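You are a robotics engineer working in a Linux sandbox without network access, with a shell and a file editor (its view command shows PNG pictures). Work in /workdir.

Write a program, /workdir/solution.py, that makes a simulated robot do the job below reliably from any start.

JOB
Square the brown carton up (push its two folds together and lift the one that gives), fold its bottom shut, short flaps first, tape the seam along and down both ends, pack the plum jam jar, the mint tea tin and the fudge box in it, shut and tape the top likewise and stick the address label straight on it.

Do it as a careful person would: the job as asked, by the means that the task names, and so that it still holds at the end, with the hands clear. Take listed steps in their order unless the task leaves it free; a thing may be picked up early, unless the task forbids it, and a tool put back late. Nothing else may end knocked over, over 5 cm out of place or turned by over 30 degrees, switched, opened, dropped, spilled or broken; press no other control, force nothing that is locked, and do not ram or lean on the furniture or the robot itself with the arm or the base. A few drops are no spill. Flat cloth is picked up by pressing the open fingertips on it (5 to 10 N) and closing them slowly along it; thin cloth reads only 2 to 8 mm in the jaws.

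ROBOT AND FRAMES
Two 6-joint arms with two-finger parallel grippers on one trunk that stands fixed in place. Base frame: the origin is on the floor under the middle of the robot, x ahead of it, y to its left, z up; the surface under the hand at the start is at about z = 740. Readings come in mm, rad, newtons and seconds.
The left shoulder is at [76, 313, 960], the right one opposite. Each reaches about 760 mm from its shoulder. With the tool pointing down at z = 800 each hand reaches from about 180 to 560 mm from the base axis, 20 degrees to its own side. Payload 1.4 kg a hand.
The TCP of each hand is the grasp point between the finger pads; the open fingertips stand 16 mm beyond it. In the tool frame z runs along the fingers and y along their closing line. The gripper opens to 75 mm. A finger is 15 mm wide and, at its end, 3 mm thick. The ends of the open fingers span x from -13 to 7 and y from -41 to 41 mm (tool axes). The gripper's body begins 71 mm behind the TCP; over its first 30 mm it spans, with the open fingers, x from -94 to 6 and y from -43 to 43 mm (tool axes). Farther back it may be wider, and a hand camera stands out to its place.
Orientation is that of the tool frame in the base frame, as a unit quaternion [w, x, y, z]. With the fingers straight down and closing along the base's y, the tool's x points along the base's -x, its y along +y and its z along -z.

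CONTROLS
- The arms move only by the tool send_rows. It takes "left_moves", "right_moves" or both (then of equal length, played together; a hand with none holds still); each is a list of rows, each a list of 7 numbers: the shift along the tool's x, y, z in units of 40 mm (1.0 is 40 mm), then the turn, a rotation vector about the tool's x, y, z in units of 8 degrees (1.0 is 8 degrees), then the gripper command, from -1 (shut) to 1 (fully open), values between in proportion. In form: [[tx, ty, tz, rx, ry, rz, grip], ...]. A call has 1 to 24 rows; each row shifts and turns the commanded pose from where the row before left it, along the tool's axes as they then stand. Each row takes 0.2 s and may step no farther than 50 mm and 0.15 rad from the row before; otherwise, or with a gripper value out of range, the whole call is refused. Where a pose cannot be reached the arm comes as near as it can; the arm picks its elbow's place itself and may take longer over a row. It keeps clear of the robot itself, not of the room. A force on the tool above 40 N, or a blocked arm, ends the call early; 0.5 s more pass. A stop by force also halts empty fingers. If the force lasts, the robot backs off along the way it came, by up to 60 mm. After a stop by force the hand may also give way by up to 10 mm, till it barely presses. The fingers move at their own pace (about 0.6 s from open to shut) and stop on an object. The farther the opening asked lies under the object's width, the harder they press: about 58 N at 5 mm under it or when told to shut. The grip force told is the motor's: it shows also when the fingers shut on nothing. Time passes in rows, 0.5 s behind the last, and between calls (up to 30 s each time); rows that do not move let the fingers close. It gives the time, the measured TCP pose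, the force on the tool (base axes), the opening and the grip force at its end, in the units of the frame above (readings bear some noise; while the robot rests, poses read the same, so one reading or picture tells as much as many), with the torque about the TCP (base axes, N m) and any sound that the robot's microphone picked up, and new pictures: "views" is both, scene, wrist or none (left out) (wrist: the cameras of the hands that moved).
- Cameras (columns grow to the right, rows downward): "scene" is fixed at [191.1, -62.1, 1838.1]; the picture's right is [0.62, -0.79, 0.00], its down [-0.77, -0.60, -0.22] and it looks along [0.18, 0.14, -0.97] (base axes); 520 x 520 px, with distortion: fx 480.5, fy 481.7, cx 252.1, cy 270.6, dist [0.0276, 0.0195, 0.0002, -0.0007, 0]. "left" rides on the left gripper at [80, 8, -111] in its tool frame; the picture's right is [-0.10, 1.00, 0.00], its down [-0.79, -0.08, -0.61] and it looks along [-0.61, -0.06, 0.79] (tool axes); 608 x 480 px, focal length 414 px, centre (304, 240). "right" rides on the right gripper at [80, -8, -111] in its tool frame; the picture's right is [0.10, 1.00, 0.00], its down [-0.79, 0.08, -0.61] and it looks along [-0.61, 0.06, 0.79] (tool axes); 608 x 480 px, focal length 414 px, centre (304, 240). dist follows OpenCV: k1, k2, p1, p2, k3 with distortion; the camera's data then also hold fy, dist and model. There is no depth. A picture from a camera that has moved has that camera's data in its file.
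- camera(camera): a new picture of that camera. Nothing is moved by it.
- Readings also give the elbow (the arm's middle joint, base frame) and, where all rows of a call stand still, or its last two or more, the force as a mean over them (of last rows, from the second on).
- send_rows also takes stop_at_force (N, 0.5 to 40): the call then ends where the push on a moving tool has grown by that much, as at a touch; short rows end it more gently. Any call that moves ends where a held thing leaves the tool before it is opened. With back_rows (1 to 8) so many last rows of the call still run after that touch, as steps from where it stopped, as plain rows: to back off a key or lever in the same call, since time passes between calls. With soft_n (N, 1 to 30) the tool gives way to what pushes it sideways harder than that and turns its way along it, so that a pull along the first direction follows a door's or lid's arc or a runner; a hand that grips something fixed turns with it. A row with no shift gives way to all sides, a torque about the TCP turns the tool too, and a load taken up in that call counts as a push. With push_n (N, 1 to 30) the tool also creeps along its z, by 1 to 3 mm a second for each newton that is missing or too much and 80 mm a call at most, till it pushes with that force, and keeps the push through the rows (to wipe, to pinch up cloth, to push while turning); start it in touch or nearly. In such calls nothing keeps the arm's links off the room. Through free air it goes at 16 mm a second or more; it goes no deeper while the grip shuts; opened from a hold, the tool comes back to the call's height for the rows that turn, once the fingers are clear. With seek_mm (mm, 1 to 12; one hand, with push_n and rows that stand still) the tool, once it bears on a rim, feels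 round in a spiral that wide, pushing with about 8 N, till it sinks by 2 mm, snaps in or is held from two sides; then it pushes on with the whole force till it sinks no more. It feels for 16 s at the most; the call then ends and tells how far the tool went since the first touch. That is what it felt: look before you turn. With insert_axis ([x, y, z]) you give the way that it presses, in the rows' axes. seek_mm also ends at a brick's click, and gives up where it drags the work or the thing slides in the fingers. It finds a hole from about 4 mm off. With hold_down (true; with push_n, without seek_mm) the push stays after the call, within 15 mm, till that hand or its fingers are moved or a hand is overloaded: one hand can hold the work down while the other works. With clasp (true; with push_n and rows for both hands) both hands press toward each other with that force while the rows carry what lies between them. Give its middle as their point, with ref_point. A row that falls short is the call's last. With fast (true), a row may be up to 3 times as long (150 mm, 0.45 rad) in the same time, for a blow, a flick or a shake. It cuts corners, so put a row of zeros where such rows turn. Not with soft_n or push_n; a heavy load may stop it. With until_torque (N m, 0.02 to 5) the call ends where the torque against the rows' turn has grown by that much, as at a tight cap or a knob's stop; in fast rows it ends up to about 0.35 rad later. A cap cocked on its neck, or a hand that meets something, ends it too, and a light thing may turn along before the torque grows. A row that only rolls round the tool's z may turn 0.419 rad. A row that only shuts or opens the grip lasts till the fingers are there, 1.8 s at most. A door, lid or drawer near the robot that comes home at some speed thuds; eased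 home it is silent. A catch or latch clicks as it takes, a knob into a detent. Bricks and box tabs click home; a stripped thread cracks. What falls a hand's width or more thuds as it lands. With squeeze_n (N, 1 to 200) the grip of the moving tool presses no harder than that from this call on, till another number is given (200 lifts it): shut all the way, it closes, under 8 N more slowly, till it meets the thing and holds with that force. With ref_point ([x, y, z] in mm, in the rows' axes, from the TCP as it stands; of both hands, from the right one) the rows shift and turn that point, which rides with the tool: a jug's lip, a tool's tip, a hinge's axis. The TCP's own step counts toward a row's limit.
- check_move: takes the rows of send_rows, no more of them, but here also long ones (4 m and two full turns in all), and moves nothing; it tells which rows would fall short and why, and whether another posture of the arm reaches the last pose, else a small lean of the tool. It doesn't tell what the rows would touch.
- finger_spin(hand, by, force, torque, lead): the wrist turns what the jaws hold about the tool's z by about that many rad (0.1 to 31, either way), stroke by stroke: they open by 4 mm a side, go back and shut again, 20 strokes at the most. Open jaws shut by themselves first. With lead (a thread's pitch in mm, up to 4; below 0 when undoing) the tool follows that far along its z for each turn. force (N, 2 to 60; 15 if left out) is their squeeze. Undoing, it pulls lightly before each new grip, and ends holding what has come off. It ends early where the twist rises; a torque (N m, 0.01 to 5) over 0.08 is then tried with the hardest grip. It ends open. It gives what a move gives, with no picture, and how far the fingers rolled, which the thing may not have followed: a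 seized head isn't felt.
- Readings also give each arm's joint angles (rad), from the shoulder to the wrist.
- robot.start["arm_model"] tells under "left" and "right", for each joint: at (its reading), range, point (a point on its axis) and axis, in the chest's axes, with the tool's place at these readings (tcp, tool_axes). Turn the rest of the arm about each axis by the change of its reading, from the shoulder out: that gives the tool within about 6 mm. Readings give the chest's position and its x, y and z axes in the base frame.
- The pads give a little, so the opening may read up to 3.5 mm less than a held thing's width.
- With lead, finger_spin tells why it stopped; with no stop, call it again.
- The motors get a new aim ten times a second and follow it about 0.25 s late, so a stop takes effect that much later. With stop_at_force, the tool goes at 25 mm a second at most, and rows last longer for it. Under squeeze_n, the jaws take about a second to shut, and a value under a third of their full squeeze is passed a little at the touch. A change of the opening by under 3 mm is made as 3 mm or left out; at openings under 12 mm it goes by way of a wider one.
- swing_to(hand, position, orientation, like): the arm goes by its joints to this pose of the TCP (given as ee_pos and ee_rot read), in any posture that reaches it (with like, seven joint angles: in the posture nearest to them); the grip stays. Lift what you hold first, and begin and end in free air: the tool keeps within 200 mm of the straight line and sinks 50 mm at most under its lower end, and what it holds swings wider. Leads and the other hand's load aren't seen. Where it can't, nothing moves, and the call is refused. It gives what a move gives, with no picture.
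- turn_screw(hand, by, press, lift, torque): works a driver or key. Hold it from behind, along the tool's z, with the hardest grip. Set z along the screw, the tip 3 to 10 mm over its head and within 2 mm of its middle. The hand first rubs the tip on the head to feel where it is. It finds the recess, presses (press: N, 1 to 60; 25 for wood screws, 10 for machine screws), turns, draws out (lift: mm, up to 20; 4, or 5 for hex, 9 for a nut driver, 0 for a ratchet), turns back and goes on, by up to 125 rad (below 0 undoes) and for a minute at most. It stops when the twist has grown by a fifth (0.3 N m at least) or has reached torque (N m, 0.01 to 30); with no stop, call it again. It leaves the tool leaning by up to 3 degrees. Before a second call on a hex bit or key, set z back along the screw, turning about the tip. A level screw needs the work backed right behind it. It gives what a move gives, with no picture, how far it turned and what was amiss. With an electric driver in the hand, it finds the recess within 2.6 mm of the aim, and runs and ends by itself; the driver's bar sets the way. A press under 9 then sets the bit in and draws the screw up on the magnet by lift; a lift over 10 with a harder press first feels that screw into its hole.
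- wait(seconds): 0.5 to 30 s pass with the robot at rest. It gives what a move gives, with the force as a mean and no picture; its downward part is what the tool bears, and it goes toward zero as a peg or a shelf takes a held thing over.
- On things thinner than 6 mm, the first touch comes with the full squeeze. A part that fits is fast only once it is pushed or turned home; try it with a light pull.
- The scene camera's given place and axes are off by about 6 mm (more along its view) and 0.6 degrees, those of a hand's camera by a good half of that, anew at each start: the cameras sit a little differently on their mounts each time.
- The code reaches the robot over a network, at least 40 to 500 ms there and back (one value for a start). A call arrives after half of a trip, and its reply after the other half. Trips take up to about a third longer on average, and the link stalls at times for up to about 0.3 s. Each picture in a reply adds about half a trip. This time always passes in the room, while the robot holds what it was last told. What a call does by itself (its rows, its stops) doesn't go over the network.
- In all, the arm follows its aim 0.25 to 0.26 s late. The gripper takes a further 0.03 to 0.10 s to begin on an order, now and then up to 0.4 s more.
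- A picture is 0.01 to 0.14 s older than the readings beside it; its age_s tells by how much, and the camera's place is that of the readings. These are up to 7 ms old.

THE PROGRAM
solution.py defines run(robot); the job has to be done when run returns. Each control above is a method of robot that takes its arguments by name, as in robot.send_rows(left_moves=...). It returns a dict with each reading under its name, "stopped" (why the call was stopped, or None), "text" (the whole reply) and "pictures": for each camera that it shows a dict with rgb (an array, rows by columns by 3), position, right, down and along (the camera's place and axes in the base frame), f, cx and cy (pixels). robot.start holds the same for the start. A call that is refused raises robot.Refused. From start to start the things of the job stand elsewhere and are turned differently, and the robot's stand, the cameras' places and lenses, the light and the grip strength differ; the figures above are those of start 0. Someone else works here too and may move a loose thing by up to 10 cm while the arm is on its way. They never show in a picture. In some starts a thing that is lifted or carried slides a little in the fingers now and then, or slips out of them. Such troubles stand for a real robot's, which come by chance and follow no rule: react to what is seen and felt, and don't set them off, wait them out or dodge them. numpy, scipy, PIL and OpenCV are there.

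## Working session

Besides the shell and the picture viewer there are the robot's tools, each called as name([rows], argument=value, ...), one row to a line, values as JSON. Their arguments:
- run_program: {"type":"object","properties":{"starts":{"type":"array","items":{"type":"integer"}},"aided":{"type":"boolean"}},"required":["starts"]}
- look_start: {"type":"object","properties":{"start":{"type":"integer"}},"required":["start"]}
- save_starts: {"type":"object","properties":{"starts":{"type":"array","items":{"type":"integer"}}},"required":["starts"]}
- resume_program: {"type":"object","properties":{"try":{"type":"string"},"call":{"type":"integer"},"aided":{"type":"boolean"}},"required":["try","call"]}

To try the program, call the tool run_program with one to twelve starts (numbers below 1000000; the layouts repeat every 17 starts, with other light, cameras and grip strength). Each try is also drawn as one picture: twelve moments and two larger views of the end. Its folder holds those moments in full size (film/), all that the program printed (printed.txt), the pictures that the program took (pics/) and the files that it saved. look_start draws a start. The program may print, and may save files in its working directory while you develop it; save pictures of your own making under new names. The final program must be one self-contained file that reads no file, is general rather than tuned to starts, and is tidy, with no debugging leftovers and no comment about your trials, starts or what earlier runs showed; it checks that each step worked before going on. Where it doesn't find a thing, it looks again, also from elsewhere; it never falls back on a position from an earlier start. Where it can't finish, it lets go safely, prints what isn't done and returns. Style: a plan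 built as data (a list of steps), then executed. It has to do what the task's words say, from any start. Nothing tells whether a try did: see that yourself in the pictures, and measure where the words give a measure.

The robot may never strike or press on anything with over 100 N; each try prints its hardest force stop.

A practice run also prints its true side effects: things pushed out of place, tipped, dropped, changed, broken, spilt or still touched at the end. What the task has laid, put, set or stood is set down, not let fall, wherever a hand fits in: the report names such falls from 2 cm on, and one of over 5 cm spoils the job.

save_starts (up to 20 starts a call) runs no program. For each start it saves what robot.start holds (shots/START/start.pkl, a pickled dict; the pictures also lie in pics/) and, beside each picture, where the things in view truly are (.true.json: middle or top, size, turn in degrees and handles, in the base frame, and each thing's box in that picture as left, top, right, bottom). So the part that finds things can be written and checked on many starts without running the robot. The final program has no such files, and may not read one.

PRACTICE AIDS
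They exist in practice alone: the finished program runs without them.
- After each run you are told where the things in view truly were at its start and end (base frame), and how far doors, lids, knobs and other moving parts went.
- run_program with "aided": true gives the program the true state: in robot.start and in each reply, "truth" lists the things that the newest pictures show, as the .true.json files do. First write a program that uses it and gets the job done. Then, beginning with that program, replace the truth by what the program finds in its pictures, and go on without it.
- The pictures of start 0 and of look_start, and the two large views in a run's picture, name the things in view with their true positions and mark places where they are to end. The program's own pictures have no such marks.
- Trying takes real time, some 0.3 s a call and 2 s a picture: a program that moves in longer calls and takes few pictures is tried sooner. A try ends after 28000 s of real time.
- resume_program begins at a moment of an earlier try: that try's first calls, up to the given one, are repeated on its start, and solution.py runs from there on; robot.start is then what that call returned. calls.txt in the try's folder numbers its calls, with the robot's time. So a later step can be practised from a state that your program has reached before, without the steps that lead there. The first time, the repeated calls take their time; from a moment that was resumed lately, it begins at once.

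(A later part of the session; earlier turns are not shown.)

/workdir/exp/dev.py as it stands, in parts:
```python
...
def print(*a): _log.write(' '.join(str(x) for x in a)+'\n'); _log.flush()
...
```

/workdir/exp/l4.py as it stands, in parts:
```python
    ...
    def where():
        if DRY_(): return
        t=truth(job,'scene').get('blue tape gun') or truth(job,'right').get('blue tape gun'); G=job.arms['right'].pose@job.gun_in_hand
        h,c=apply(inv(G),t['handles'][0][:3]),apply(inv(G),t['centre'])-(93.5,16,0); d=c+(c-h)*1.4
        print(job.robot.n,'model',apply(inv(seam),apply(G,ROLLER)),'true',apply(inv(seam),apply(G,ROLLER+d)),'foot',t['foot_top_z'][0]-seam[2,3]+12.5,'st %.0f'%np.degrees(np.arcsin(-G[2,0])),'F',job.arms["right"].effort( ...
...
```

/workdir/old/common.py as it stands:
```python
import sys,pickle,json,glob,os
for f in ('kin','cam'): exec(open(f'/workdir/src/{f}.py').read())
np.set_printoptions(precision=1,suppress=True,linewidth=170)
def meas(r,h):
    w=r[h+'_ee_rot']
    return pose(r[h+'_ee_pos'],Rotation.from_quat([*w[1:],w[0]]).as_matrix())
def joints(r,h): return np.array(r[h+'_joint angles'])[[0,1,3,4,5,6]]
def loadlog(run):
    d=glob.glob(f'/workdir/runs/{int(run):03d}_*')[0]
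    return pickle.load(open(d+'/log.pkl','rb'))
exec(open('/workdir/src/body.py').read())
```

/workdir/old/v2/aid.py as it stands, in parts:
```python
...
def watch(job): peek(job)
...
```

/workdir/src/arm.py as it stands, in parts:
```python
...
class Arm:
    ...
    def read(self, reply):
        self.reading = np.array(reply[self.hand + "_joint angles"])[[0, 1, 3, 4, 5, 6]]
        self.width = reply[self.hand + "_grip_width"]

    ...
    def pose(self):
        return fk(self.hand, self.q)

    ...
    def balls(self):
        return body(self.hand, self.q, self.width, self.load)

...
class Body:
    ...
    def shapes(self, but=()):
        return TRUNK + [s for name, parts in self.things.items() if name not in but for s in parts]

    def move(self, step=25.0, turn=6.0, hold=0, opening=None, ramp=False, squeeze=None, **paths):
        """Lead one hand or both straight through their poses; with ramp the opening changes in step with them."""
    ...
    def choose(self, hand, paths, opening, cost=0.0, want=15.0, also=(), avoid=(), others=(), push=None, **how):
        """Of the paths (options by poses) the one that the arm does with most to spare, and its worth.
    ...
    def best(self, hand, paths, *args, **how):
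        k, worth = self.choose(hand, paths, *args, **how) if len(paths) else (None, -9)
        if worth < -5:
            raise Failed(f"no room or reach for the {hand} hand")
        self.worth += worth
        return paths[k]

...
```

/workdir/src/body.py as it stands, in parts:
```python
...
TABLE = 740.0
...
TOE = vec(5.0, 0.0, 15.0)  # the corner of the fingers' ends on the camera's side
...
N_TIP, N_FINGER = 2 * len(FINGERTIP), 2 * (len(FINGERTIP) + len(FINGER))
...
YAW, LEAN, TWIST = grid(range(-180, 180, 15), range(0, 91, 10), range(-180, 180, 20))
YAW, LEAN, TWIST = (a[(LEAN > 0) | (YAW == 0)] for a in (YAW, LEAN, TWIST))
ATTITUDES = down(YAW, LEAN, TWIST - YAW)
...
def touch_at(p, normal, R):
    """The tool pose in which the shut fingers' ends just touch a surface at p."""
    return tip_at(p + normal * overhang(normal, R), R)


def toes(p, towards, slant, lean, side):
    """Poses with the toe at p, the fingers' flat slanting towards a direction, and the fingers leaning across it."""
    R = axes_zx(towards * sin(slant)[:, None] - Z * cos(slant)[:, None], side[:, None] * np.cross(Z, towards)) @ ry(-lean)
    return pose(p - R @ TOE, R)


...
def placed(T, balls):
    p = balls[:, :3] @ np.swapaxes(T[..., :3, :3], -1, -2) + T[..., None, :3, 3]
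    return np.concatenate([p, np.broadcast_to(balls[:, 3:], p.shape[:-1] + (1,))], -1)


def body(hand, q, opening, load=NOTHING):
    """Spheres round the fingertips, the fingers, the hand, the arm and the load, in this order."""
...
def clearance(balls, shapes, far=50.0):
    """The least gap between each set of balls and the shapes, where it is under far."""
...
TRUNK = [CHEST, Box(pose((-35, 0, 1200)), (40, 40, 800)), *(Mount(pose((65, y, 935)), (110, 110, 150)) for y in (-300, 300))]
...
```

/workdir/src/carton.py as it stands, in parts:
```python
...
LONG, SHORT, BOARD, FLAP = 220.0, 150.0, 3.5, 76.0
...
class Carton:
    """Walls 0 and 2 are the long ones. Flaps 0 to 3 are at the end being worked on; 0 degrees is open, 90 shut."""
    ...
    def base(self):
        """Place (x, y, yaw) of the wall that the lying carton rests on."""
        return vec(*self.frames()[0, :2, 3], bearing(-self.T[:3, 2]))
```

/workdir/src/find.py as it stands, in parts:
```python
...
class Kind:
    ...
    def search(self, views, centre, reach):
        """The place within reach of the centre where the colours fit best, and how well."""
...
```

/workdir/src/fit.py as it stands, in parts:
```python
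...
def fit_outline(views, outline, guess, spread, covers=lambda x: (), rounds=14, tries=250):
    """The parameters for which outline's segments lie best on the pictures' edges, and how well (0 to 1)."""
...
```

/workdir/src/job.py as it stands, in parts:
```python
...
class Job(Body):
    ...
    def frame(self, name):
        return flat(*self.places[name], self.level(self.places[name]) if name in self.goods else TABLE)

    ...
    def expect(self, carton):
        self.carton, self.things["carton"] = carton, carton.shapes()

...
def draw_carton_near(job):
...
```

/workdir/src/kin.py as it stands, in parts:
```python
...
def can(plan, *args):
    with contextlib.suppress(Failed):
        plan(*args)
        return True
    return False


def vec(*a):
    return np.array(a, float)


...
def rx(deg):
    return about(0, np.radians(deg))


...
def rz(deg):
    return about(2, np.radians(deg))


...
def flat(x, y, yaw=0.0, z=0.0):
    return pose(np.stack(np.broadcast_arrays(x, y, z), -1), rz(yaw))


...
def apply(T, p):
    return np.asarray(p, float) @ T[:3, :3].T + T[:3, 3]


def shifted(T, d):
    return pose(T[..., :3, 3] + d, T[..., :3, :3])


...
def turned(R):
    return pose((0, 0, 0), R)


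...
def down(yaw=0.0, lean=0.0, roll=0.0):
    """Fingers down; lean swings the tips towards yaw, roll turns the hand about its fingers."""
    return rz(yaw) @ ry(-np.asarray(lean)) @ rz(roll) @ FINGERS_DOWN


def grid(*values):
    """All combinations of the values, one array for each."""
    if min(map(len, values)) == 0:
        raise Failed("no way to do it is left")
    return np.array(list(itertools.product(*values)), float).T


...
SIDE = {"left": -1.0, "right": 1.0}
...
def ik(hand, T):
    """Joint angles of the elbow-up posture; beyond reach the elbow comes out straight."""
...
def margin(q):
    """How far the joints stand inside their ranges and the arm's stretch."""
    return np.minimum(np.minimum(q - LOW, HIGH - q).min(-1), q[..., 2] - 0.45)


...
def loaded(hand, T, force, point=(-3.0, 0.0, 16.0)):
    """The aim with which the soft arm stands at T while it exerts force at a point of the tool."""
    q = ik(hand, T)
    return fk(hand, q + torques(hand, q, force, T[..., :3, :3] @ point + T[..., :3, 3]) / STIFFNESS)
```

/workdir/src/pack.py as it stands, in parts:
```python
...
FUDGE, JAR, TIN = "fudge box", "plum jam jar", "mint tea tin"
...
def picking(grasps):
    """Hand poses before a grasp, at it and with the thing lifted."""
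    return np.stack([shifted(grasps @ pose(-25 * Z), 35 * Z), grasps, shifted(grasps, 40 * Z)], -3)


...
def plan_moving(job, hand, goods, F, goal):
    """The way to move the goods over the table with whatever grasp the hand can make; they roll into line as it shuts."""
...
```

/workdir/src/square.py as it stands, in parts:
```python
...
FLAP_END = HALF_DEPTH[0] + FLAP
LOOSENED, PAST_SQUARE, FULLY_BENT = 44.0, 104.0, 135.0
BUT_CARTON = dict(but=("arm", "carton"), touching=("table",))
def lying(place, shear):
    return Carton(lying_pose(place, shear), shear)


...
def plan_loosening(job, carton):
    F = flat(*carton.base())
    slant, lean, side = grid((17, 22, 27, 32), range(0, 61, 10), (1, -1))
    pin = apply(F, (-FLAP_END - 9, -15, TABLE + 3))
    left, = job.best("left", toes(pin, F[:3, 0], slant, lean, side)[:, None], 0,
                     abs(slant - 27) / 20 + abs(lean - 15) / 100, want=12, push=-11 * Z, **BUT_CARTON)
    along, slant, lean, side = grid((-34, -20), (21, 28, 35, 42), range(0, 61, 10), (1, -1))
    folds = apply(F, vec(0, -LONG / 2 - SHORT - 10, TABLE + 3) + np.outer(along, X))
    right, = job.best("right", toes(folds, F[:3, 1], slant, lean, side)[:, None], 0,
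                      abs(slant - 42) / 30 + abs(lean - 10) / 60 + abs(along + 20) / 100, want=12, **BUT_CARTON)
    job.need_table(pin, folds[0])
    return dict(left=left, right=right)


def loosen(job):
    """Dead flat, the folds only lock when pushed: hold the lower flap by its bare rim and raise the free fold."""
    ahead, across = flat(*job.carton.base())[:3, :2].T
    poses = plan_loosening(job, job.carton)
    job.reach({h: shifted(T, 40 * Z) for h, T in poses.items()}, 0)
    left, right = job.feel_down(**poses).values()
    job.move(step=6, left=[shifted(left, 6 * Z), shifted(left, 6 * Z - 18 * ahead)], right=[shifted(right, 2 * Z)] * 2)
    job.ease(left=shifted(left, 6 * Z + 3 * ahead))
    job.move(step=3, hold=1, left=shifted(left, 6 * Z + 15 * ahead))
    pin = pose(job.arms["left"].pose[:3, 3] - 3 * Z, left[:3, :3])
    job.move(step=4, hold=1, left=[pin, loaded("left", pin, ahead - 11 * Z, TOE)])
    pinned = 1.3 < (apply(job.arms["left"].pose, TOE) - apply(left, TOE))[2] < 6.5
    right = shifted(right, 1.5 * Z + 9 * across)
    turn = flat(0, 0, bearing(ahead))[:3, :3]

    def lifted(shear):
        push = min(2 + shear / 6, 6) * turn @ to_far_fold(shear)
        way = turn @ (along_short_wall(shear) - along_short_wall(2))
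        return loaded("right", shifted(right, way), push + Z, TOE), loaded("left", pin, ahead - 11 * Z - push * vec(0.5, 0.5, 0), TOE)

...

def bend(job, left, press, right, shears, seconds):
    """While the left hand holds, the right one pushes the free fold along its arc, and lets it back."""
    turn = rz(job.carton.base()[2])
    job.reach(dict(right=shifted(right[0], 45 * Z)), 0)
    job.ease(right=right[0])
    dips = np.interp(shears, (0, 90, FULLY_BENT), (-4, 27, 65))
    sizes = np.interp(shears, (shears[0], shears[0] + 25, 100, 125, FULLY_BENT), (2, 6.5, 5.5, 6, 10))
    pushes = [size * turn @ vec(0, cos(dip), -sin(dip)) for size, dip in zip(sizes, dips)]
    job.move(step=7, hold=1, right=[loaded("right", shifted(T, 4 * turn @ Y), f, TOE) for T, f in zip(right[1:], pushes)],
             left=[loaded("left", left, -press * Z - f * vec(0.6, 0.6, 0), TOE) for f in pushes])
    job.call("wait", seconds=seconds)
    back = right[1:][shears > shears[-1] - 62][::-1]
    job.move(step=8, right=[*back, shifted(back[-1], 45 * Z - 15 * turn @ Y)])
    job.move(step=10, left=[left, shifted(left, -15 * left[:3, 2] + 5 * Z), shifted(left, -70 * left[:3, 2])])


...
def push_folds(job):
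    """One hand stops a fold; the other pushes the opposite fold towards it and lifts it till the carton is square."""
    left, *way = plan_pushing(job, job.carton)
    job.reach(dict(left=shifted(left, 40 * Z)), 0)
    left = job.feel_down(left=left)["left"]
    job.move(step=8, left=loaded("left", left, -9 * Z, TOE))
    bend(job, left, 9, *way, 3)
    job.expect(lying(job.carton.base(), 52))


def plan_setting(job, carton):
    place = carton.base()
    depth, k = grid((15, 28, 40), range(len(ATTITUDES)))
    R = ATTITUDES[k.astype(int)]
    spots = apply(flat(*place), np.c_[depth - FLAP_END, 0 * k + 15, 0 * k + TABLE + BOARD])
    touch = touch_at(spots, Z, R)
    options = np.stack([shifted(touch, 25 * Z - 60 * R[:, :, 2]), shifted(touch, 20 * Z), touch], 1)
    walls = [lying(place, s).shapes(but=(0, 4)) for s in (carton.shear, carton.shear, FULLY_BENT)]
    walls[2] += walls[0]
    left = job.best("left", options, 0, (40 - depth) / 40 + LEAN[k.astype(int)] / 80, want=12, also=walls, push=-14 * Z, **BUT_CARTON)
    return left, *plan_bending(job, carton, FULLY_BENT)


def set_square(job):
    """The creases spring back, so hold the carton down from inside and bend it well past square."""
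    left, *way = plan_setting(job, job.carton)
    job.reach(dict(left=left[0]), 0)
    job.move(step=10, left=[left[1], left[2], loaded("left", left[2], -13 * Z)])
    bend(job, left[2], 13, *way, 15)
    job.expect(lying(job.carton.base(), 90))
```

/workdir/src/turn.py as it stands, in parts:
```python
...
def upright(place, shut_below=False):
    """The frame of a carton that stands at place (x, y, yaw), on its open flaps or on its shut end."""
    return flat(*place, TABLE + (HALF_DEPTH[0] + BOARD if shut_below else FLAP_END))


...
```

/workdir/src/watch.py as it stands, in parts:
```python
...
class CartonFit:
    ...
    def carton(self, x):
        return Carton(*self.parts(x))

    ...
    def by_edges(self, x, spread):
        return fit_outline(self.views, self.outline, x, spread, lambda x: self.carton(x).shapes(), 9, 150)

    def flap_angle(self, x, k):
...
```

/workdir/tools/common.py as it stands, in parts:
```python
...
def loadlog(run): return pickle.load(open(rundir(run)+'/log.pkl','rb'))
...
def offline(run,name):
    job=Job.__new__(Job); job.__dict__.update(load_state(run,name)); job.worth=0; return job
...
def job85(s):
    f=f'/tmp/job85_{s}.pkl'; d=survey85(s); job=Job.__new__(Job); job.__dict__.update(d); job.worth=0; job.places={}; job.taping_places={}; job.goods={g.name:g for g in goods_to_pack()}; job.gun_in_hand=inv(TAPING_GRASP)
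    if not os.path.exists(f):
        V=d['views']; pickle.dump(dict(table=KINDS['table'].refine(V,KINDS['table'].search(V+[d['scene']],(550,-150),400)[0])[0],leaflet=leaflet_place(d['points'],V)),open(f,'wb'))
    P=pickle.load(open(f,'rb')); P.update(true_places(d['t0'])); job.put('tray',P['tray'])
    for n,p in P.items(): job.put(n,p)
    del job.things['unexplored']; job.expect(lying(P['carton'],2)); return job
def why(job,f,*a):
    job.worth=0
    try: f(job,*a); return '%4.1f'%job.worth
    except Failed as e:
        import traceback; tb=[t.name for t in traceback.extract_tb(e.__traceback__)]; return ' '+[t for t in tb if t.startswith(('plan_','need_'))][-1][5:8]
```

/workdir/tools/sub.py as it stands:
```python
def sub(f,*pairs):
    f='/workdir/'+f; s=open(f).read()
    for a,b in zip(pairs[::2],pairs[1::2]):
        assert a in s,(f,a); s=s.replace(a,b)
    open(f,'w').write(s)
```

```bash
cd /workdir; cat >> tools/common.py <<'E'
def layout(s,name='2'):
    for f in sorted(glob.glob(f'/workdir/runs/*_start*/state_{name}.pkl'),reverse=True):
        r,st=re.search(r'runs/(\d+)_start(\d+)',f).groups()
        if int(st)%17==s and int(r)>=91: job=offline(f'{r}_{st}',name); job.tag=f'{r}_{st}'; return job
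    job=job85(s); job.tag=f'85_{s}'; return job
def tidy(*a): print(re.sub(r' +',' ',re.sub(r'\.(?=[ \]])','',' '.join(map(str,a)))).replace('[ ','['),flush=True)
E
cat > tools/par <<'E'
#!/bin/bash
# tools/par script.py 'list'  : runs the script on two halves of the list (S)
export OMP_NUM_THREADS=1; cd /workdir
python3 $1 "list($2)[::2]" > /tmp/1.txt 2>&1 & python3 $1 "list($2)[1::2]" > /tmp/2.txt 2>&1; wait; cat /tmp/1.txt /tmp/2.txt
E
chmod +x tools/par
cat > /tmp/a.py <<'E'
exec(open('/workdir/tools/common.py').read())
def slide(job,p): job.goal=p
for s in eval(sys.argv[1]):
    if s in (11,13): continue
    try: job=layout(s)
    except Exception: print(s,'none'); continue
    t=time.time(); job.goal=job.carton.base(); b=job.goal
    try: draw_carton_near(job)
    except Failed as e: print(e)
    p=job.goal
    tidy(s,b.round(),p.round(),'leaf',job.places['leaflet'].round(),''.join((why(job,plan_slide,job.carton,p),why(job,plan_loosening,lying(p,2)),why(job,plan_pushing,lying(p,12)),why(job,plan_setting,lying(p+(7,9,0),52)),why(job,plan_standing_up,lying(p,92),(430,50,-10)))),'%.0fs'%(time.time()-t))
E
tools/par /tmp/a.py 'range(17)'; sed -n 60,127p src/find.py
```

```text
0 [375 7 -8] [470 -40 -28] leaf [759 -65 -11] -0.1-0.1-1.1-2.1-0.8 8s
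2 [459 68 20] [485 50 -12] leaf [799 -47 15] -0.2-0.4-0.3-1.6-0.6 7s
4 [397 93 -2] [410 95 -20] leaf [728 12 17] 0.0-0.8-0.2-3.7-1.0 7s
6 [435 175 -6] [470 95 -28] leaf [755 -3 -9] 0.0-0.1-1.1-2.1-0.8 9s
8 [377 93 15] [485 95 -12] leaf [788 -93 -0] 0.0-0.4-0.3-1.7-0.7 7s
10 [449 54 -3] [485 35 -12] leaf [841 -124 3] 0.0-0.9-0.6-1.4-0.5 7s
12 [477 86 8] [470 80 -28] leaf [744 -194 -2] 0.0-0.2-0.6-1.8-0.8 7s
14 [315 165 -9] [410 110 -12] leaf [680 -9 6] -0.2-1.1-0.5-4.3-0.9 8s
16 none
1 [369 35 12] [440 65 -12] leaf [703 -138 12] 0.0-0.5-0.9-3.8-0.6 7s
3 [464 23 -24] [464 23 -24] leaf [719 -186 1] 0.0-0.1-0.5-2.9-0.8 8s
5 [454 100 -0] [454 100 -0] leaf [807 -95 0] 0.0-1.0-0.4-2.3-0.6 7s
7 none
9 [353 100 -0] [455 110 -20] leaf [703 -94 1] 0.0-1.1-0.4-3.2-0.8 6s
15 [354 110 -20] [455 95 -20] leaf [675 17 -8] 0.0-1.3-2.1-5.8-0.9 5s
        shares = {(colour, z): colour_share(views, colour, ground + z * Z) for colour, z in layers}
        found = []
        for yaw in self.yaws:
            score = 0
            for colour, polygon, weight in self.patches:
                corners = (polygon @ rz(yaw).T)[:, 1::-1] / CELL + size
                kernel = cv2.fillPoly(np.zeros((2 * size + 1,) * 2, np.float32), [(corners * 16).astype(np.int32)], 1, shift=4)
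                score = score + cv2.filter2D(shares[colour, polygon[0, 2]], -1, weight * kernel / kernel.sum())[size:-size, size:-size]
            i, j = np.unravel_index(score.argmax(), score.shape)
            found.append((vec(*ground[i + size, j + size, :2], yaw), score[i, j]))
        return max(found, key=lambda option: option[1])

    def refine(self, views, place, level=TABLE, spread=7.0):
        turn = 0.6 * spread if len(self.yaws) > 1 else 1e-3
        return fit_outline(views, lambda x: carried(flat(*x.T, level), self.edges), place, (spread, spread, turn),
                           lambda x: self.shapes(flat(*x, level)), rounds=10, tries=100)


def blot(colour, polygon, rim=1.5):
    """A patch of a colour that does not go on round it."""
    middle = polygon.mean(0)
    return [(colour, polygon, 1 + 1 / (rim**2 - 1)), (colour, middle + rim * (polygon - middle), -1 - 1 / (rim**2 - 1))]


def cuboid(a, b, low, high, centre=(0, 0, 0)):
    foot, top = rectangle(a, b, low) + centre, rectangle(a, b, high) + centre
    return np.vstack([loop(foot), loop(top), np.stack([foot, top], 1)])


def round_kind(colour, width, height):
    return Kind((0,), blot(colour, circle(width / 2, height + 3), 1.7), [loop(circle(width / 2, height))],
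                [(pose(height / 2 * Z), (width, width, height))], Cylinder)


TABLE_OUTLINE = np.array([(-400, 210, 0), (-170, 610, 0), (425, 610, 0), (425, -610, 0), (-400, -610, 0)], float)
LEAFLET_FACE = pose(132 * Z, ry(27))
HANDLE, HUB, TAPE_ROLL = rectangle(128, 23, 42) + 5 * X, circle(37.6, 54) + ROLL, circle(54.5, 54, 26) + ROLL
LABEL_OUTLINE = rectangle(*LABEL, 75) + LABEL[0] / 2 * X
FLAT_CARTON = rectangle(2 * FLAP_END, LONG + SHORT + 2 * BOARD, 10) - SHORT / 2 * Y
KINDS = {
    "table": Kind(range(-60, 31, 3), [(GREEN, TABLE_OUTLINE, 5), (GREEN, TABLE_OUTLINE * vec(1.2, 1.15, 1), -4)], [loop(TABLE_OUTLINE)[[0, 1, 4]]]),
    "leaflet": Kind(range(-90, 90), [], [loop(apply(LEAFLET_FACE @ turned(ry(90)), rectangle(297, 420)))],
                    [(LEAFLET_FACE @ pose(42 * X), (80, 420, 297))]),
    "tray": Kind(range(-90, 90, 6), blot(PINK, rectangle(200, 170, 8), 1.3), [loop(rectangle(198, 168, 12))],
                 [(pose(6 * Z), (200, 170, 12))]),
    "feeder": Kind(range(-75, 46, 5), blot(WHITE, LABEL_OUTLINE, 1.35) + [(SLATE, rectangle(120, 120, 75) + 84 * X, 1)],
                   [loop(LABEL_OUTLINE)], [(pose((83, 0, 37)), (118, 120, 74))]),
    "gun": Kind(range(-90, 135, 5), [(BLUE, HANDLE, 0.6), (BLUE, HUB, 0.6), (BLUE, TAPE_ROLL, -0.3), (ORANGE, TAPE_ROLL, 0.4)],
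                [loop(HANDLE), loop(HUB), loop(TAPE_ROLL), loop(circle(12, 54, 10) + ROLLER)]),
    "carton": Kind(range(-75, 46, 3), blot(BROWN, FLAT_CARTON, 1.25), [loop(FLAT_CARTON)]),
    FUDGE: Kind(range(-90, 90, 6), blot(YELLOW, rectangle(100, 45, 43)), [cuboid(100, 45, 0, 40)], [(pose(20 * Z), (100, 45, 40))]),
    JAR: round_kind(GOLD, 54, 68),
    TIN: round_kind(MINT, 51, 70),
}


def leaflet_place(points, views):
    """The leaflet's stand is the one slanting plane on which many of the pictures' shared points lie."""
    points = points[(points[:, 2] > TABLE + 85) & (points[:, 2] < TABLE + 270) & (norm(points[:, :2]) < 1100)]
    yaws = np.arange(-80.0, 41)
    local = np.einsum("nj,kji->kni", points - (TABLE + LEAFLET_FACE[2, 3]) * Z, rz(yaws) @ LEAFLET_FACE[:3, :3])
    counts = np.array([np.histogram(depths, np.arange(200, 1100, 6))[0] for depths in local[..., 0]])
    if counts.max() < 15:
        raise Failed("the leaflet is not in sight")
    k, n = np.unravel_index(counts.argmax(), counts.shape)
    depth = 203 + 6 * n
    across = np.percentile(local[k, abs(local[k, :, 0] - depth) < 7, 1], (2, 98)).mean()
    return KINDS["leaflet"].refine(views, vec(*(rz(yaws[k]) @ vec(depth / cos(27), across, 0))[:2], yaws[k]), spread=12)[0]
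```

```bash
cd /workdir; cat > /tmp/a.py <<'E'
exec(open('/workdir/tools/common.py').read())
job=offline('96_133','5')
job.things={'table':job.things['table']}
for p in [(413,134,-15),(410,60,-5),(440,65,-12)]:
  place=vec(*p); carton=lying(place,52)
  for y in (-40,-15,15,45):
    depth, k = grid((12, 20, 28, 40), range(len(ATTITUDES)))
    R = ATTITUDES[k.astype(int)]
    spots = apply(flat(*place), np.c_[depth - FLAP_END, 0 * k + y, 0 * k + TABLE + BOARD])
    touch = touch_at(spots, Z, R)
    options = np.stack([shifted(touch, 25 * Z - 60 * R[:, :, 2]), shifted(touch, 20 * Z), touch], 1)
    walls = [lying(place, s).shapes(but=(0, 4)) for s in (carton.shear, carton.shear, FULLY_BENT)]
    walls[2] += walls[0]
    o=''
    for sl,push in ((slice(0,3),-14*Z),(slice(0,3),None),(slice(2,3),None)):
        n,w=job.choose("left", options[:,sl], 0, 0, want=12, also=walls[sl], push=push, **BUT_CARTON)
        if n is None: o+=' | none'; continue
        kk=int(k[n]); q=ik('left',options[n]); B=body('left',q,0)
        o+=f' | {w:.1f} d{depth[n]:.0f} y{YAW[kk]:.0f} l{LEAN[kk]:.0f} t{TWIST[kk]:.0f} m{margin(q).min():.2f} tr{clearance(B,TRUNK).round()} w{clearance(B[2,N_TIP:],walls[2]):.0f}'
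    tidy(p,y,o)
E
time OMP_NUM_THREADS=1 python3 /tmp/a.py; sed -n 8,20p src/body.py; sed -n 128,136p src/body.py
```

```text
(413, 134, -15) -40 | none | -2.5 d12 y-30 l40 t-100 m0.11 tr[1 13 4] w1 | -0.8 d12 y-15 l30 t-120 m0.35 tr[-12 12 7] w2
(413, 134, -15) -15 | none | none | -1.3 d12 y15 l30 t-120 m0.51 tr[-7 19 9] w-1
(413, 134, -15) 15 | -2.1 d12 y-60 l40 t100 m0.18 tr[47 50 47] w1 | -2.1 d12 y-60 l40 t100 m0.18 tr[47 50 47] w1 | -2.0 d12 y-15 l30 t-140 m0.14 tr[-14 15 8] w3
(413, 134, -15) 45 | -1.7 d12 y-45 l30 t100 m0.17 tr[46 50 50] w-3 | -1.7 d12 y-45 l30 t100 m0.17 tr[46 50 50] w-3 | -1.3 d12 y15 l30 t-140 m0.27 tr[-5 23 12] w5
(410, 60, -5) -40 | none | -1.8 d12 y30 l20 t-160 m0.45 tr[1 7 7] w-8 | -0.8 d12 y-15 l30 t-120 m0.73 tr[-12 13 8] w3
(410, 60, -5) -15 | none | -1.7 d12 y-30 l40 t-100 m0.36 tr[2 15 5] w6 | -0.8 d12 y45 l30 t-160 m0.52 tr[-11 6 7] w-2
(410, 60, -5) 15 | none | none | -1.2 d20 y-30 l30 t-160 m0.21 tr[-13 10 8] w7
(410, 60, -5) 45 | none | -1.6 d12 y-30 l40 t-100 m0.15 tr[5 19 9] w6 | -0.8 d12 y15 l20 t-160 m0.27 tr[-2 13 13] w8
(440, 65, -12) -40 | none | -0.8 d12 y-45 l50 t-100 m0.12 tr[15 28 18] w8 | -0.0 d12 y-45 l50 t-100 m0.12 tr[15 28 18] w8
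(440, 65, -12) -15 | none | -0.9 d12 y30 l30 t-160 m0.38 tr[7 32 22] w-1 | -0.0 d12 y15 l30 t-160 m0.34 tr[1 26 14] w3
(440, 65, -12) 15 | -1.8 d12 y15 l40 t-100 m0.77 tr[32 29 22] w1 | -0.9 d12 y-15 l40 t-120 m0.33 tr[7 19 8] w14 | -0.4 d12 y-30 l40 t-120 m0.19 tr[11 30 19] w10
(440, 65, -12) 45 | -2.0 d12 y-45 l30 t80 m0.30 tr[50 50 50] w-7 | -0.9 d12 y15 l30 t-160 m0.17 tr[14 36 26] w12 | -0.3 d12 y0 l40 t-120 m0.41 tr[14 19 11] w10
FINGERTIP = np.array([  # x, y beyond the pad, z, radius
    [-10, 1.5, 13, 3], [4, 1.5, 13, 3], [-15, 3, 4, 4], [-6, 3, 4, 4], [3, 3, 4, 4]], float)
FINGER = np.array([
    [-22, 5, -7, 6], [-11, 5, -7, 6], [1, 5, -7, 6], [-33, 8, -21, 8], [-17, 8, -21, 8], [-1, 8, -21, 8],
    [-50, 10, -37, 10], [-27, 10, -37, 10], [-3, 10, -37, 10], [-86, 12, -54, 13], [-60, 12, -54, 13],
    [-33, 12, -54, 13], [-6, 12, -54, 13], [3, 20, -54, 5], [3, 15, -38, 4]], float)
PALM = np.array([[x, y, -72, 15] for x in (-83, -46, -9) for y in (-31, 0, 31)]
                + [[x, y, -62, 6] for x in (-90, 2) for y in (-39, 39)] + [[-84, 0, -94, 16], [-44, 0, -105, 31], [-44, 0, -135, 31], [-44, 0, -168, 31]]
                + [[x, 0, -118, 7] for x in (0, 20, 40, 60)] + [[85, 0, -116, 18]], float)
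N_TIP, N_FINGER = 2 * len(FINGERTIP), 2 * (len(FINGERTIP) + len(FINGER))
LINK_RADII = vec(38, 36, 30, 36, 36, 32, 32, 34, 38, 42, 48, 40, 40, 50, 50)
NOTHING = np.zeros((0, 4))



class Mount(Box):
    """A part that carries the arms; their thick roots do not count against it."""

    def distances(self, balls):
        return super().distances(balls) + 500 * (balls[3] >= 40)


real	0m7.065s
user	0m6.805s
sys	0m0.093s
```

```bash
cd /workdir; python3 - <<'E'
exec(open('tools/sub.py').read())
sub('src/square.py','''    depth, k = grid((15, 28, 40), range(len(ATTITUDES)))
    R = ATTITUDES[k.astype(int)]
    spots = apply(flat(*place), np.c_[depth - FLAP_END, 0 * k + 15, 0 * k + TABLE + BOARD])
''','''    depth, across, k = grid((14, 26, 40), (-15, 15, 42), np.flatnonzero(LEAN >= 20))
    R = ATTITUDES[k.astype(int)]
    spots = apply(flat(*place), np.c_[depth - FLAP_END, across, 0 * k + TABLE + BOARD])
''','''    left = job.best("left", options, 0, (40 - depth) / 40 + LEAN[k.astype(int)] / 80, want=12, also=walls, push=-14 * Z, **BUT_CARTON)
''','''    cost = (40 - depth) / 40 + abs(across - 10) / 100 + LEAN[k.astype(int)] / 80
    left = job.best("left", options, 0, cost, want=12, also=walls, push=-14 * Z, **BUT_CARTON)
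''','''    pin = pose(job.arms["left"].pose[:3, 3] - 3 * Z, left[:3, :3])
''','''    pin = pose(job.arms["left"].pose[:3, 3] - 3 * Z + 3 * ahead, left[:3, :3])
''','1.3 < (apply','0.3 < (apply',
'''    left, = job.best("left", toes(pin, F[:3, 0], slant, lean, side)[:, None], 0,
                     abs(slant - 27) / 20 + abs(lean - 15) / 100, want=12, push=-11 * Z, **BUT_CARTON)
''','''    options = shifted(toes(pin, F[:3, 0], slant, lean, side)[:, None], np.outer((0, -12), F[:3, 0]))
    left, _ = job.best("left", options, 0, abs(slant - 27) / 20 + abs(lean - 15) / 100, want=12, push=-11 * Z, **BUT_CARTON)
''','shifted(left, 6 * Z - 18 * ahead)]','shifted(left, 6 * Z - 12 * ahead)]')
sub('src/watch.py','''        return fit_outline(self.views, self.outline, x, spread, lambda x: self.carton(x).shapes(), 9, 150)
''','''        dead_flat = self.lies and x[3] < 6.5
        free = np.r_[1, 1, 1, not dead_flat, [self.open] * 4]
        x = np.where(free, x, np.r_[x[:3], 2, self.expected.flaps[:4]])
        return fit_outline(self.views, self.outline, x, spread * np.maximum(free, 1e-3), lambda x: self.carton(x).shapes(), 9, 150)
''')
E
cat > /tmp/a.py <<'E'
exec(open('/workdir/tools/common.py').read())
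def slide(job,p): job.goal=p
for s in eval(sys.argv[1]):
    job=layout(s)
    t=time.time(); job.goal=job.carton.base(); b=job.goal
    try: draw_carton_near(job)
    except Failed as e: print(e)
    p=job.goal
    tidy(s,b.round(),p.round(),''.join((why(job,plan_slide,job.carton,p),why(job,plan_loosening,lying(p,2)),why(job,plan_pushing,lying(p,12)),why(job,plan_setting,lying(p+(7,9,0),52)),why(job,plan_setting,lying(p+(-5,12,-2),52)),why(job,plan_standing_up,lying(p,92),(430,50,-10)))),'%.0fs'%(time.time()-t))
E
tools/par /tmp/a.py '[4,14,1,15,9,3]'; cat tools/ev_carton.py
```

```text
4 [397 93 -2] [410 95 -20] 0.0-1.9-0.2-3.3-2.8-1.0 12s
1 [369 35 12] [440 65 -12] 0.0-0.5-0.9-3.7-3.7-0.6 11s
9 [353 100 -0] [455 110 -20] 0.0-1.1-0.4-3.1-2.8-0.8 10s
14 [315 165 -9] [425 110 -4] -0.2-1.5-0.6-3.8 set-0.8 12s
15 [354 110 -20] [455 95 -20] 0.0-1.3-2.1-5.3-5.9-0.9 8s
3 [464 23 -24] [464 23 -24] 0.0-0.1-0.5-2.9-2.7-0.8 12s
exec(open('/workdir/tools/mont.py').read().split("if __name__")[0])
from multiprocessing import Pool
def scene_E(run):
    f=f'/tmp/E_{run}.pkl'
    if not os.path.exists(f):
        job=offline(run,'2'); d=load(glob.glob(rundir(run)+'/data/*survey.pkl')[0]); job.things.pop('carton')
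        pickle.dump(scene_error(job,d['views'][-1]),open(f,'wb'))
    return pickle.load(open(f,'rb'))
def record(f):
    d=load(f); run=re.search(r'runs/0*(\d+)_start(\d+)',f); d['views'][0].T=scene_E(run[1]+'_'+run[2])@d['views'][0].T; return d
def one(f):
    d=record(f); c=d['true']; t=time.time(); V=[v for v in d['views'] if v.hand!='right' or not d['holds']]; r,sh=CartonFit(V[:3],d['expected']).roughly(30); e,s=CartonFit(V,d['expected'],r).closely()
    dp=e.T[:3,3]-c.T[:3,3]; dr=rotvec(e.T[:3,:3]@c.T[:3,:3].T); df=(e.flaps-c.flaps)[:4]
    return f,d['step'],dp,dr,e.shear-c.shear,df,s,sh,e,c
if __name__=='__main__':
    F=[f for f in sorted(glob.glob(sys.argv[1])) if os.path.exists(os.path.dirname(f)+'/../state_2.pkl')]
    for r in {re.search(r'runs/0*(\d+)_start(\d+)',f).expand(r'\1_\2') for f in F}: scene_E(r)
    R=Pool(2).map(one,F); pickle.dump([r[:8] for r in R],open('/tmp/R.pkl','wb'))
    for f,st,dp,dr,ds,df,s,t,e,c in R:
        if norm(dp)>4 or norm(dr)>2 or abs(ds)>3 or abs(df).max()>7: print(f[14:17],f[23:27],st[-24:].ljust(24),dp,dr,'%.0f'%ds,e.flaps[:4].astype(int),c.flaps[:4].astype(int),'%.2f'%s)
    print(len(R),'pos',np.percentile([norm(r[2]) for r in R],(50,90,100)),'rot',np.percentile([norm(r[3]) for r in R],(50,90,100)),'score',np.percentile([100*r[6] for r in R],(0,10,50,100)),'share',np.percentile([100*r[7] for r in R],(0,10,50)))
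```

```bash
cd /workdir; python3 - <<'E'
exec(open('tools/sub.py').read())
sub('src/square.py','shifted(touch, 25 * Z - 60 * R[:, :, 2]), shifted(touch, 20 * Z), touch]','shifted(touch, 35 * Z - 25 * R[:, :, 2]), shifted(touch, 15 * Z), touch]',
'''def bend(job, left, press, right, shears, seconds):
    """While the left hand holds, the right one pushes the free fold along its arc, and lets it back."""
''','''def bend(job, left, press, right, shears, seconds):
    """While the left hand holds at the end of its way, the right one pushes the free fold along its arc, and lets it back."""
''','loaded("left", left, -press * Z - f','loaded("left", left[-1], -press * Z - f',
'job.move(step=10, left=[left, shifted(left, -15 * left[:3, 2] + 5 * Z), shifted(left, -70 * left[:3, 2])])','job.move(step=10, left=left[::-1])',
'bend(job, left, 9, *way, 3)','bend(job, [left @ pose(-70 * Z), shifted(left @ pose(-15 * Z), 5 * Z), left], 9, *way, 3)',
'bend(job, left[2], 13, *way, 15)','bend(job, left, 13, *way, 15)',
'''    walls[2] += walls[0]
''','''    walls = [walls[0] + walls[1], walls[0] + walls[1], walls[0] + walls[2]]
''','for s in (carton.shear, carton.shear, FULLY_BENT)]','for s in (carton.shear, 92, FULLY_BENT)]')
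E
sed -i 's/why(job,plan_standing_up,lying(p,92),(430,50,-10))/why(job,plan_bending,lying(p,52),135)/' /tmp/a.py; tools/par /tmp/a.py '[4,14,1,15,9,3]'; sed -n 163,203p src/body.py
```

```text
4 [397 93 -2] [425 110 -20] 0.0-0.5-1.0-4.0-3.8-0.9 11s
1 [369 35 12] [440 65 -12] 0.0-0.5-0.9-3.6-2.9-0.7 11s
9 [353 100 -0] [455 110 -12] 0.0-1.4-0.5-2.2-3.0-0.2 10s
14 [315 165 -9] [425 110 -4] -0.2-1.5-0.6-3.8-3.7-0.3 11s
15 [354 110 -20] [455 95 -20] 0.0-1.3-2.1-4.1-4.7-1.9 7s
3 [464 23 -24] [464 23 -24] 0.0-0.1-0.5-2.2-2.3-0.7 11s
def between(a, b, step=0.04):
    return np.linspace(a, b, int(np.abs(b - a).max() / step) + 2)


def find_path(start, goal, room, rng):
    """Joint waypoints from start to goal; room tells for postures how much clearance they have to spare."""
    ends = np.minimum(room(np.array([start, goal])), 0) - 1.5

    def free(a, b):
        q = between(a, b)
        allowed = [slack * np.clip(1.5 - np.abs(q - end).max(1) / 0.25, 0, 1) for end, slack in zip((start, goal), ends)]
        return np.all(room(q) >= np.minimum(*allowed))

    trees = [[(start, None)], [(goal, None)]]
    path = [start, goal] if free(start, goal) else None
    for n in range(2500):
        if path:
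            break
        grown, far = trees[n % 2], trees[1 - n % 2]
        aim = start + (goal - start) * rng.random() + rng.normal(0, 0.25 + n / 1500, 6) - vec(0, 0.2, 0.1, 0, 0, 0)
        near = min(grown, key=lambda node: norm(node[0] - aim))
        aim = near[0] + (aim - near[0]) * min(1, rng.uniform(0.15, 0.9) / norm(aim - near[0]))
        aim = np.clip(aim, np.maximum(LOW, vec(-9, -9, 0.5, -9, -9, -9)) + 0.12, HIGH - 0.12)
        if not free(near[0], aim):
            continue
        grown.append((aim, near))
        meet = min(far, key=lambda node: norm(node[0] - aim))
        if free(aim, meet[0]):
            halves = [[], []]
            for half, node in zip(halves, (grown[-1], meet)[::-1 if n % 2 else 1]):
                while node:
                    half.append(node[0])
                    node = node[1]
            path = halves[0][::-1] + halves[1]
    if not path:
        raise Blocked("no free way for the arm")
    short = [path[0]]
    while len(path) > 1:
        path = path[next((k for k in range(len(path) - 1, 1, -1) if free(path[0], path[k])), 1):]
        short.append(path[0])
    return short
```

```bash
cd /workdir; cat > /tmp/a.py <<'E'
exec(open('/workdir/tools/common.py').read())
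for s in eval(sys.argv[1]):
    try: job=layout(s)
    except Exception: continue
    if s in (11,13): continue
    job.expect(Carton(upright((460,30,-15),True),90,[0]*4+[90]*4)); o=''; t=time.time()
    for n,g in job.goods.items():
        g.opening=g.size[1]+19
        o+=f" | {n[:4]} {job.places[n].round()} {why(job,plan_packing,g,job.frame(n))}"
        if not can(plan_packing,job,g,job.frame(n)): o+=why(job,plan_setting_ready,g)
    tidy(s,job.places['tray'].round(),o,'%.0f'%(time.time()-t))
E
tools/par /tmp/a.py 'range(17)'; tail -8 runs/096_start124/out.txt | cut -c1-150
```

```text
0 [511 257 -3] | fudg [514 300 -1] -2.0 | plum [563 212 -0] -0.8 | mint [459 218 0] -0.6 0
2 [588 358 -60] | fudg [630 382 -58] pac set | plum [584 290 -0] -0.8 | mint [533 381 -0] -0.6 0
4 [442 395 -51] | fudg [415 370 -47] -2.3 | plum [441 467 0] -0.8 | mint [511 388 0] -0.6 0
6 [537 462 -79] | fudg [587 474 -81] pac-3.7 | plum [512 404 -0] -0.8 | mint [493 506 0] -0.6 0
8 [553 415 72] | fudg [515 427 74] -2.3 | plum [610 453 -0] -0.8 | mint [579 352 0] -0.6 0
10 [549 338 -66] | fudg [513 321 -64] -2.8 | plum [565 405 0] -0.8 | mint [606 309 0] -0.6 0
12 [610 391 -44] | fudg [582 361 -42] -2.4 | plum [602 461 0] -0.8 | mint [676 386 0] -0.6 0
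14 [481 417 -93] | fudg [527 416 88] -2.3 | plum [438 366 0] -0.8 | mint [445 471 0] -0.6 0
1 [558 368 4] | fudg [563 411 6] pac set | plum [614 345 0] -1.1 | mint [519 320 -0] -0.6 0
3 [530 302 -2] | fudg [535 345 -0] -1.9 | plum [586 257 -0] -1.2 | mint [482 262 -0] -0.6 0
5 [642 400 -43] | fudg [613 370 -41] pac set | plum [629 470 -0] -0.8 | mint [709 412 0] -0.8 0
9 [495 425 -78] | fudg [541 436 -76] -2.0 | plum [468 365 -0] -0.8 | mint [448 467 -0] -0.6 0
15 [377 381 -59] | fudg [339 357 -57] -2.2 | plum [383 449 -59] -0.8 | mint [438 359 -59] -0.6 0
     374 [465 66 796] y-15 sh90 [0 2 0 1] | err 4 0° sh-1 fl[0 2 0 0]
trouble as I pack the fudge box: no room or reach for the hands
     388 [465 65 796] y-15 sh89 [0 3 0 1] | err 4 0° sh-1 fl[0 3 0 0]
trouble as I pack the fudge box: no room or reach for the hands
     402 [465 66 796] y-15 sh90 [0 2 0 1] | err 4 0° sh-0 fl[0 2 0 0]
trouble as I pack the fudge box: no room or reach for the hands
     416 [465 66 796] y-15 sh90 [0 2 0 1] | err 4 0° sh-0 fl[0 2 0 0]
GAVE UP no room or reach for the hands
```

```bash
cd /workdir; cat > /tmp/a.py <<'E'
exec(open('/workdir/tools/common.py').read())
for s in eval(sys.argv[1]):
    job=layout(s); job.expect(Carton(upright((460,30,-15),True),90,[0]*4+[90]*4)); g=job.goods[FUDGE]; F=job.frame(FUDGE); hand='left'
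    for lone in (0,1):
      o=''
      for psi,rl in ((0,16),(12,16),(20,16),(20,0),(0,28)):
        lean, heading, roll, along, tw = grid(range(-50, 71, 10), (0,180), np.unique(np.linspace(-rl,rl,5)), (-30,-15,0,15,30), np.unique((-psi,0,psi)))
        at = turned(rz(heading)) @ pose(np.outer(along, X) + (g.size[2] - 22) * Z)
        paths=picking(F @ at @ turned(rz(tw)@rx(roll)) @ turned(down(0, lean)) @ pose(-TOE))
        n,w=job.choose(hand,paths,64+psi/3,abs(roll)/100,want=20,but=("arm",FUDGE)+(JAR,TIN)*lone,touching=("table","tray"))
        o+=' | none' if n is None else f' | {w:.1f} l{lean[n]:.0f} r{roll[n]:.0f} a{along[n]:.0f} t{tw[n]:.0f} m{margin(ik(hand,paths[n])).min():.2f}'
      tidy(s,lone,o)
E
tools/par /tmp/a.py '[1,2,5,6]'
```

```text
1 0 | -0.2 l20 r-16 a-15 t0 m0.79 | -0.1 l50 r-8 a-15 t-12 m0.94 | -0.1 l10 r-8 a-30 t20 m0.63 | -0.2 l50 r0 a0 t-20 m1.00 | -0.1 l20 r-14 a-15 t0 m0.80
1 1 | 0.0 l20 r0 a0 t0 m0.82 | 0.0 l20 r0 a-15 t12 m0.87 | 0.0 l40 r0 a-15 t-20 m1.14 | 0.0 l50 r0 a-15 t0 m0.83 | 0.0 l30 r0 a-15 t0 m1.19
5 0 | 0.0 l40 r0 a30 t0 m0.51 | 0.0 l40 r0 a30 t12 m0.69 | 0.0 l40 r0 a30 t20 m0.77 | 0.0 l40 r0 a30 t20 m0.77 | 0.0 l40 r0 a30 t0 m0.51
5 1 | 0.0 l50 r0 a0 t0 m0.82 | 0.0 l30 r0 a-30 t0 m0.56 | 0.0 l30 r0 a0 t20 m0.59 | 0.0 l50 r0 a-15 t-20 m0.35 | 0.0 l50 r0 a0 t0 m0.82
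2 0 | -1.2 l40 r8 a30 t0 m0.37 | -0.5 l50 r-8 a30 t12 m0.25 | -0.3 l40 r0 a15 t20 m0.52 | -0.3 l40 r0 a15 t20 m0.52 | -1.6 l-40 r0 a30 t0 m0.17
2 1 | -0.1 l50 r8 a15 t0 m0.55 | 0.0 l40 r0 a15 t12 m0.34 | 0.0 l50 r0 a0 t20 m0.81 | 0.0 l40 r0 a-15 t20 m0.59 | -0.1 l50 r14 a-15 t0 m0.73
6 0 | -0.9 l50 r-8 a30 t0 m0.46 | -0.3 l50 r8 a30 t-12 m0.28 | 0.0 l30 r0 a0 t-20 m0.53 | 0.0 l30 r0 a0 t-20 m0.53 | -1.6 l50 r-14 a30 t0 m0.46
6 1 | -0.1 l50 r-8 a-15 t0 m0.32 | 0.0 l-10 r0 a30 t-12 m0.31 | 0.0 l30 r0 a-30 t-20 m0.52 | 0.0 l50 r0 a15 t-20 m0.72 | -0.1 l50 r-14 a0 t0 m0.37
```

```bash
cd /workdir; cat > /tmp/a.py <<'E'
exec(open('/workdir/tools/common.py').read())
import collections
for s in eval(sys.argv[1]):
    job=layout(s); job.expect(Carton(upright((460,30,-15),True),90,[0]*4+[90]*4)); goods=g=job.goods[FUDGE]; F=job.frame(FUDGE); hand='left'
    spots = grid(range(300, 561, 25), -SIDE[hand] * np.arange(100, 451, 25), range(-60, 61, 20)).T
    frames = flat(*spots.T, TABLE)
    free = clearance(placed(frames, goods.balls()), job.shapes(("table", goods.name)), 100.0)
    ease = np.minimum(margin(ik(hand, frames @ goods.grasps[0])), 0.4) + free / 150
    for k in np.argsort(-ease)[:60:12]:
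        try: plan_moving(job,hand,g,F,frames[k]); e='ok'
        except Failed as x: e=str(x)
        tidy(s,spots[k],'%.0f'%free[k],e,why(job,plan_packing,g,frames[k]))
E
tools/par /tmp/a.py '[1,5]'
```

```text
1 [300 375 60] 100 too near the table's edge -1.0
1 [300 450 60] 100 too near the table's edge -1.0
1 [300 425 -40] 93 too near the table's edge -1.0
1 [300 375 40] 93 too near the table's edge -1.0
1 [300 350 0] 92 too near the table's edge -1.0
5 [300 275 60] 100 too near the table's edge -1.0
5 [325 325 0] 100 too near the table's edge -1.0
5 [425 275 0] 100 ok -1.0
5 [325 325 -20] 100 too near the table's edge -1.0
5 [325 275 0] 100 too near the table's edge -1.0
```

```bash
cd /workdir; grep -n -A12 "^-- 18" runs/096_start125/out.txt | cut -c1-170; n=$(grep STOP runs/096_start125/out.txt | tail -1 | awk '{print $2}'); grep -E "^($((n-4))|$((n-3))|$((n-2))|$((n-1))|$n|$((n+1))) " runs/096_start125/trace.txt; cat runs/096_start125/printed.txt | tail -5 | cut -c1-600; python3 - <<E
exec(open('/workdir/tools/common.py').read())
L=loadlog('96_125')
for e in L:
    if e['n']==$n: print(e['r']['text'][:330])
    if $n<e['n']<$n+40:
        for t in e['r'].get('truth',[]):
            if t['name']==JAR: J=t
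print({k:J[k] for k in J if k!='box'})
E
```

```text
53:-- 18 pack the fudge box
54-  STOP 396 stopped in row 10 (left hand): the held thing left the tool; the commanded pose is now the measured one
55-trouble as I pack the fudge box: the plum jam jar slipped out of the fingers
56-     405 [450 48 796] y-12 sh91 [0 3 1 2] | err 4 0° sh1 fl[-1 3 0 1]
57-     413 see_near plum jam jar False [513.4 403.7  -0. ] err [ -4.6 120.7  -0. ]
58-     418 locate plum jam jar False [513.4 403.7  -0. ] err [ -4.6 120.7  -0. ]
59-     422 locate plum jam jar False [513.4 403.7  -0. ] err [ -4.6 120.7  -0. ]
60-     425 locate plum jam jar False [513.4 403.7  -0. ] err [ -4.6 120.7  -0. ]
61-     427 locate plum jam jar True [541.5 470.9  -0. ] err [ 23.5 187.9  -0. ]
62-     429 see_near plum jam jar False [541.5 470.9  -0. ] err [ 23.5 187.9  -0. ]
63-     434 locate plum jam jar False [541.5 470.9  -0. ] err [ 23.5 187.9  -0. ]
64-     438 locate plum jam jar False [541.5 470.9  -0. ] err [ 23.5 187.9  -0. ]
65-     441 locate plum jam jar False [541.5 470.9  -0. ] err [ 23.5 187.9  -0. ]
392 pick_up:1937 t868 l [513.5 402.9 790.1] F[-0.3 0. 0.1] w75
393 can:30 t869 l [511.4 403.8 786.8] F[-0. -0.2 1.2] w53
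394 can:30 t870 l [511.4 403.8 786.8] F[-0. -0.2 1.2] w53 r [ 299.7 -346.4 1077.9] F[-0. 0.1 0.3] w0
395 pick_up:1944 t872 l [510.5 403.2 824.9] F[ 0.1 -0.3 1.5] w53
396 travel:707 t874 l [510.4 314.1 829.5] F[ 6.3 -28.3 -13.2] w31
397 travel:707 t879 l [ 325.6 350.6 1074.4] F[ 1.9 -0.3 -1.7] w0
time_s: 874.4
left_ee_pos: [515.1, 318.0, 844.9]
left_ee_rot: [0.046, -0.188, 0.981, -0.008]
left_contact_force: [-3.4, -0.4, -0.7]
left_moment: [0.0, -0.01, 0.06]
left_grip_width: 31.4
left_grip_force: 0.0
left_joint angles: [-0.07, 0.89, 0.0, 1.073, 1.084, 1.566, 0.309]
left_elbow: [285.2, 315.9, 1126.1]
right_ee_pos: [288.9, 
{'name': 'plum jam jar', 'centre': [518.0, 283.0, 767.0], 'size': [54.0, 54.0, 68.0], 'yaw': -169.0, 'tilt': 90, 'foot_top_z': [729.0, 805.0]}
```

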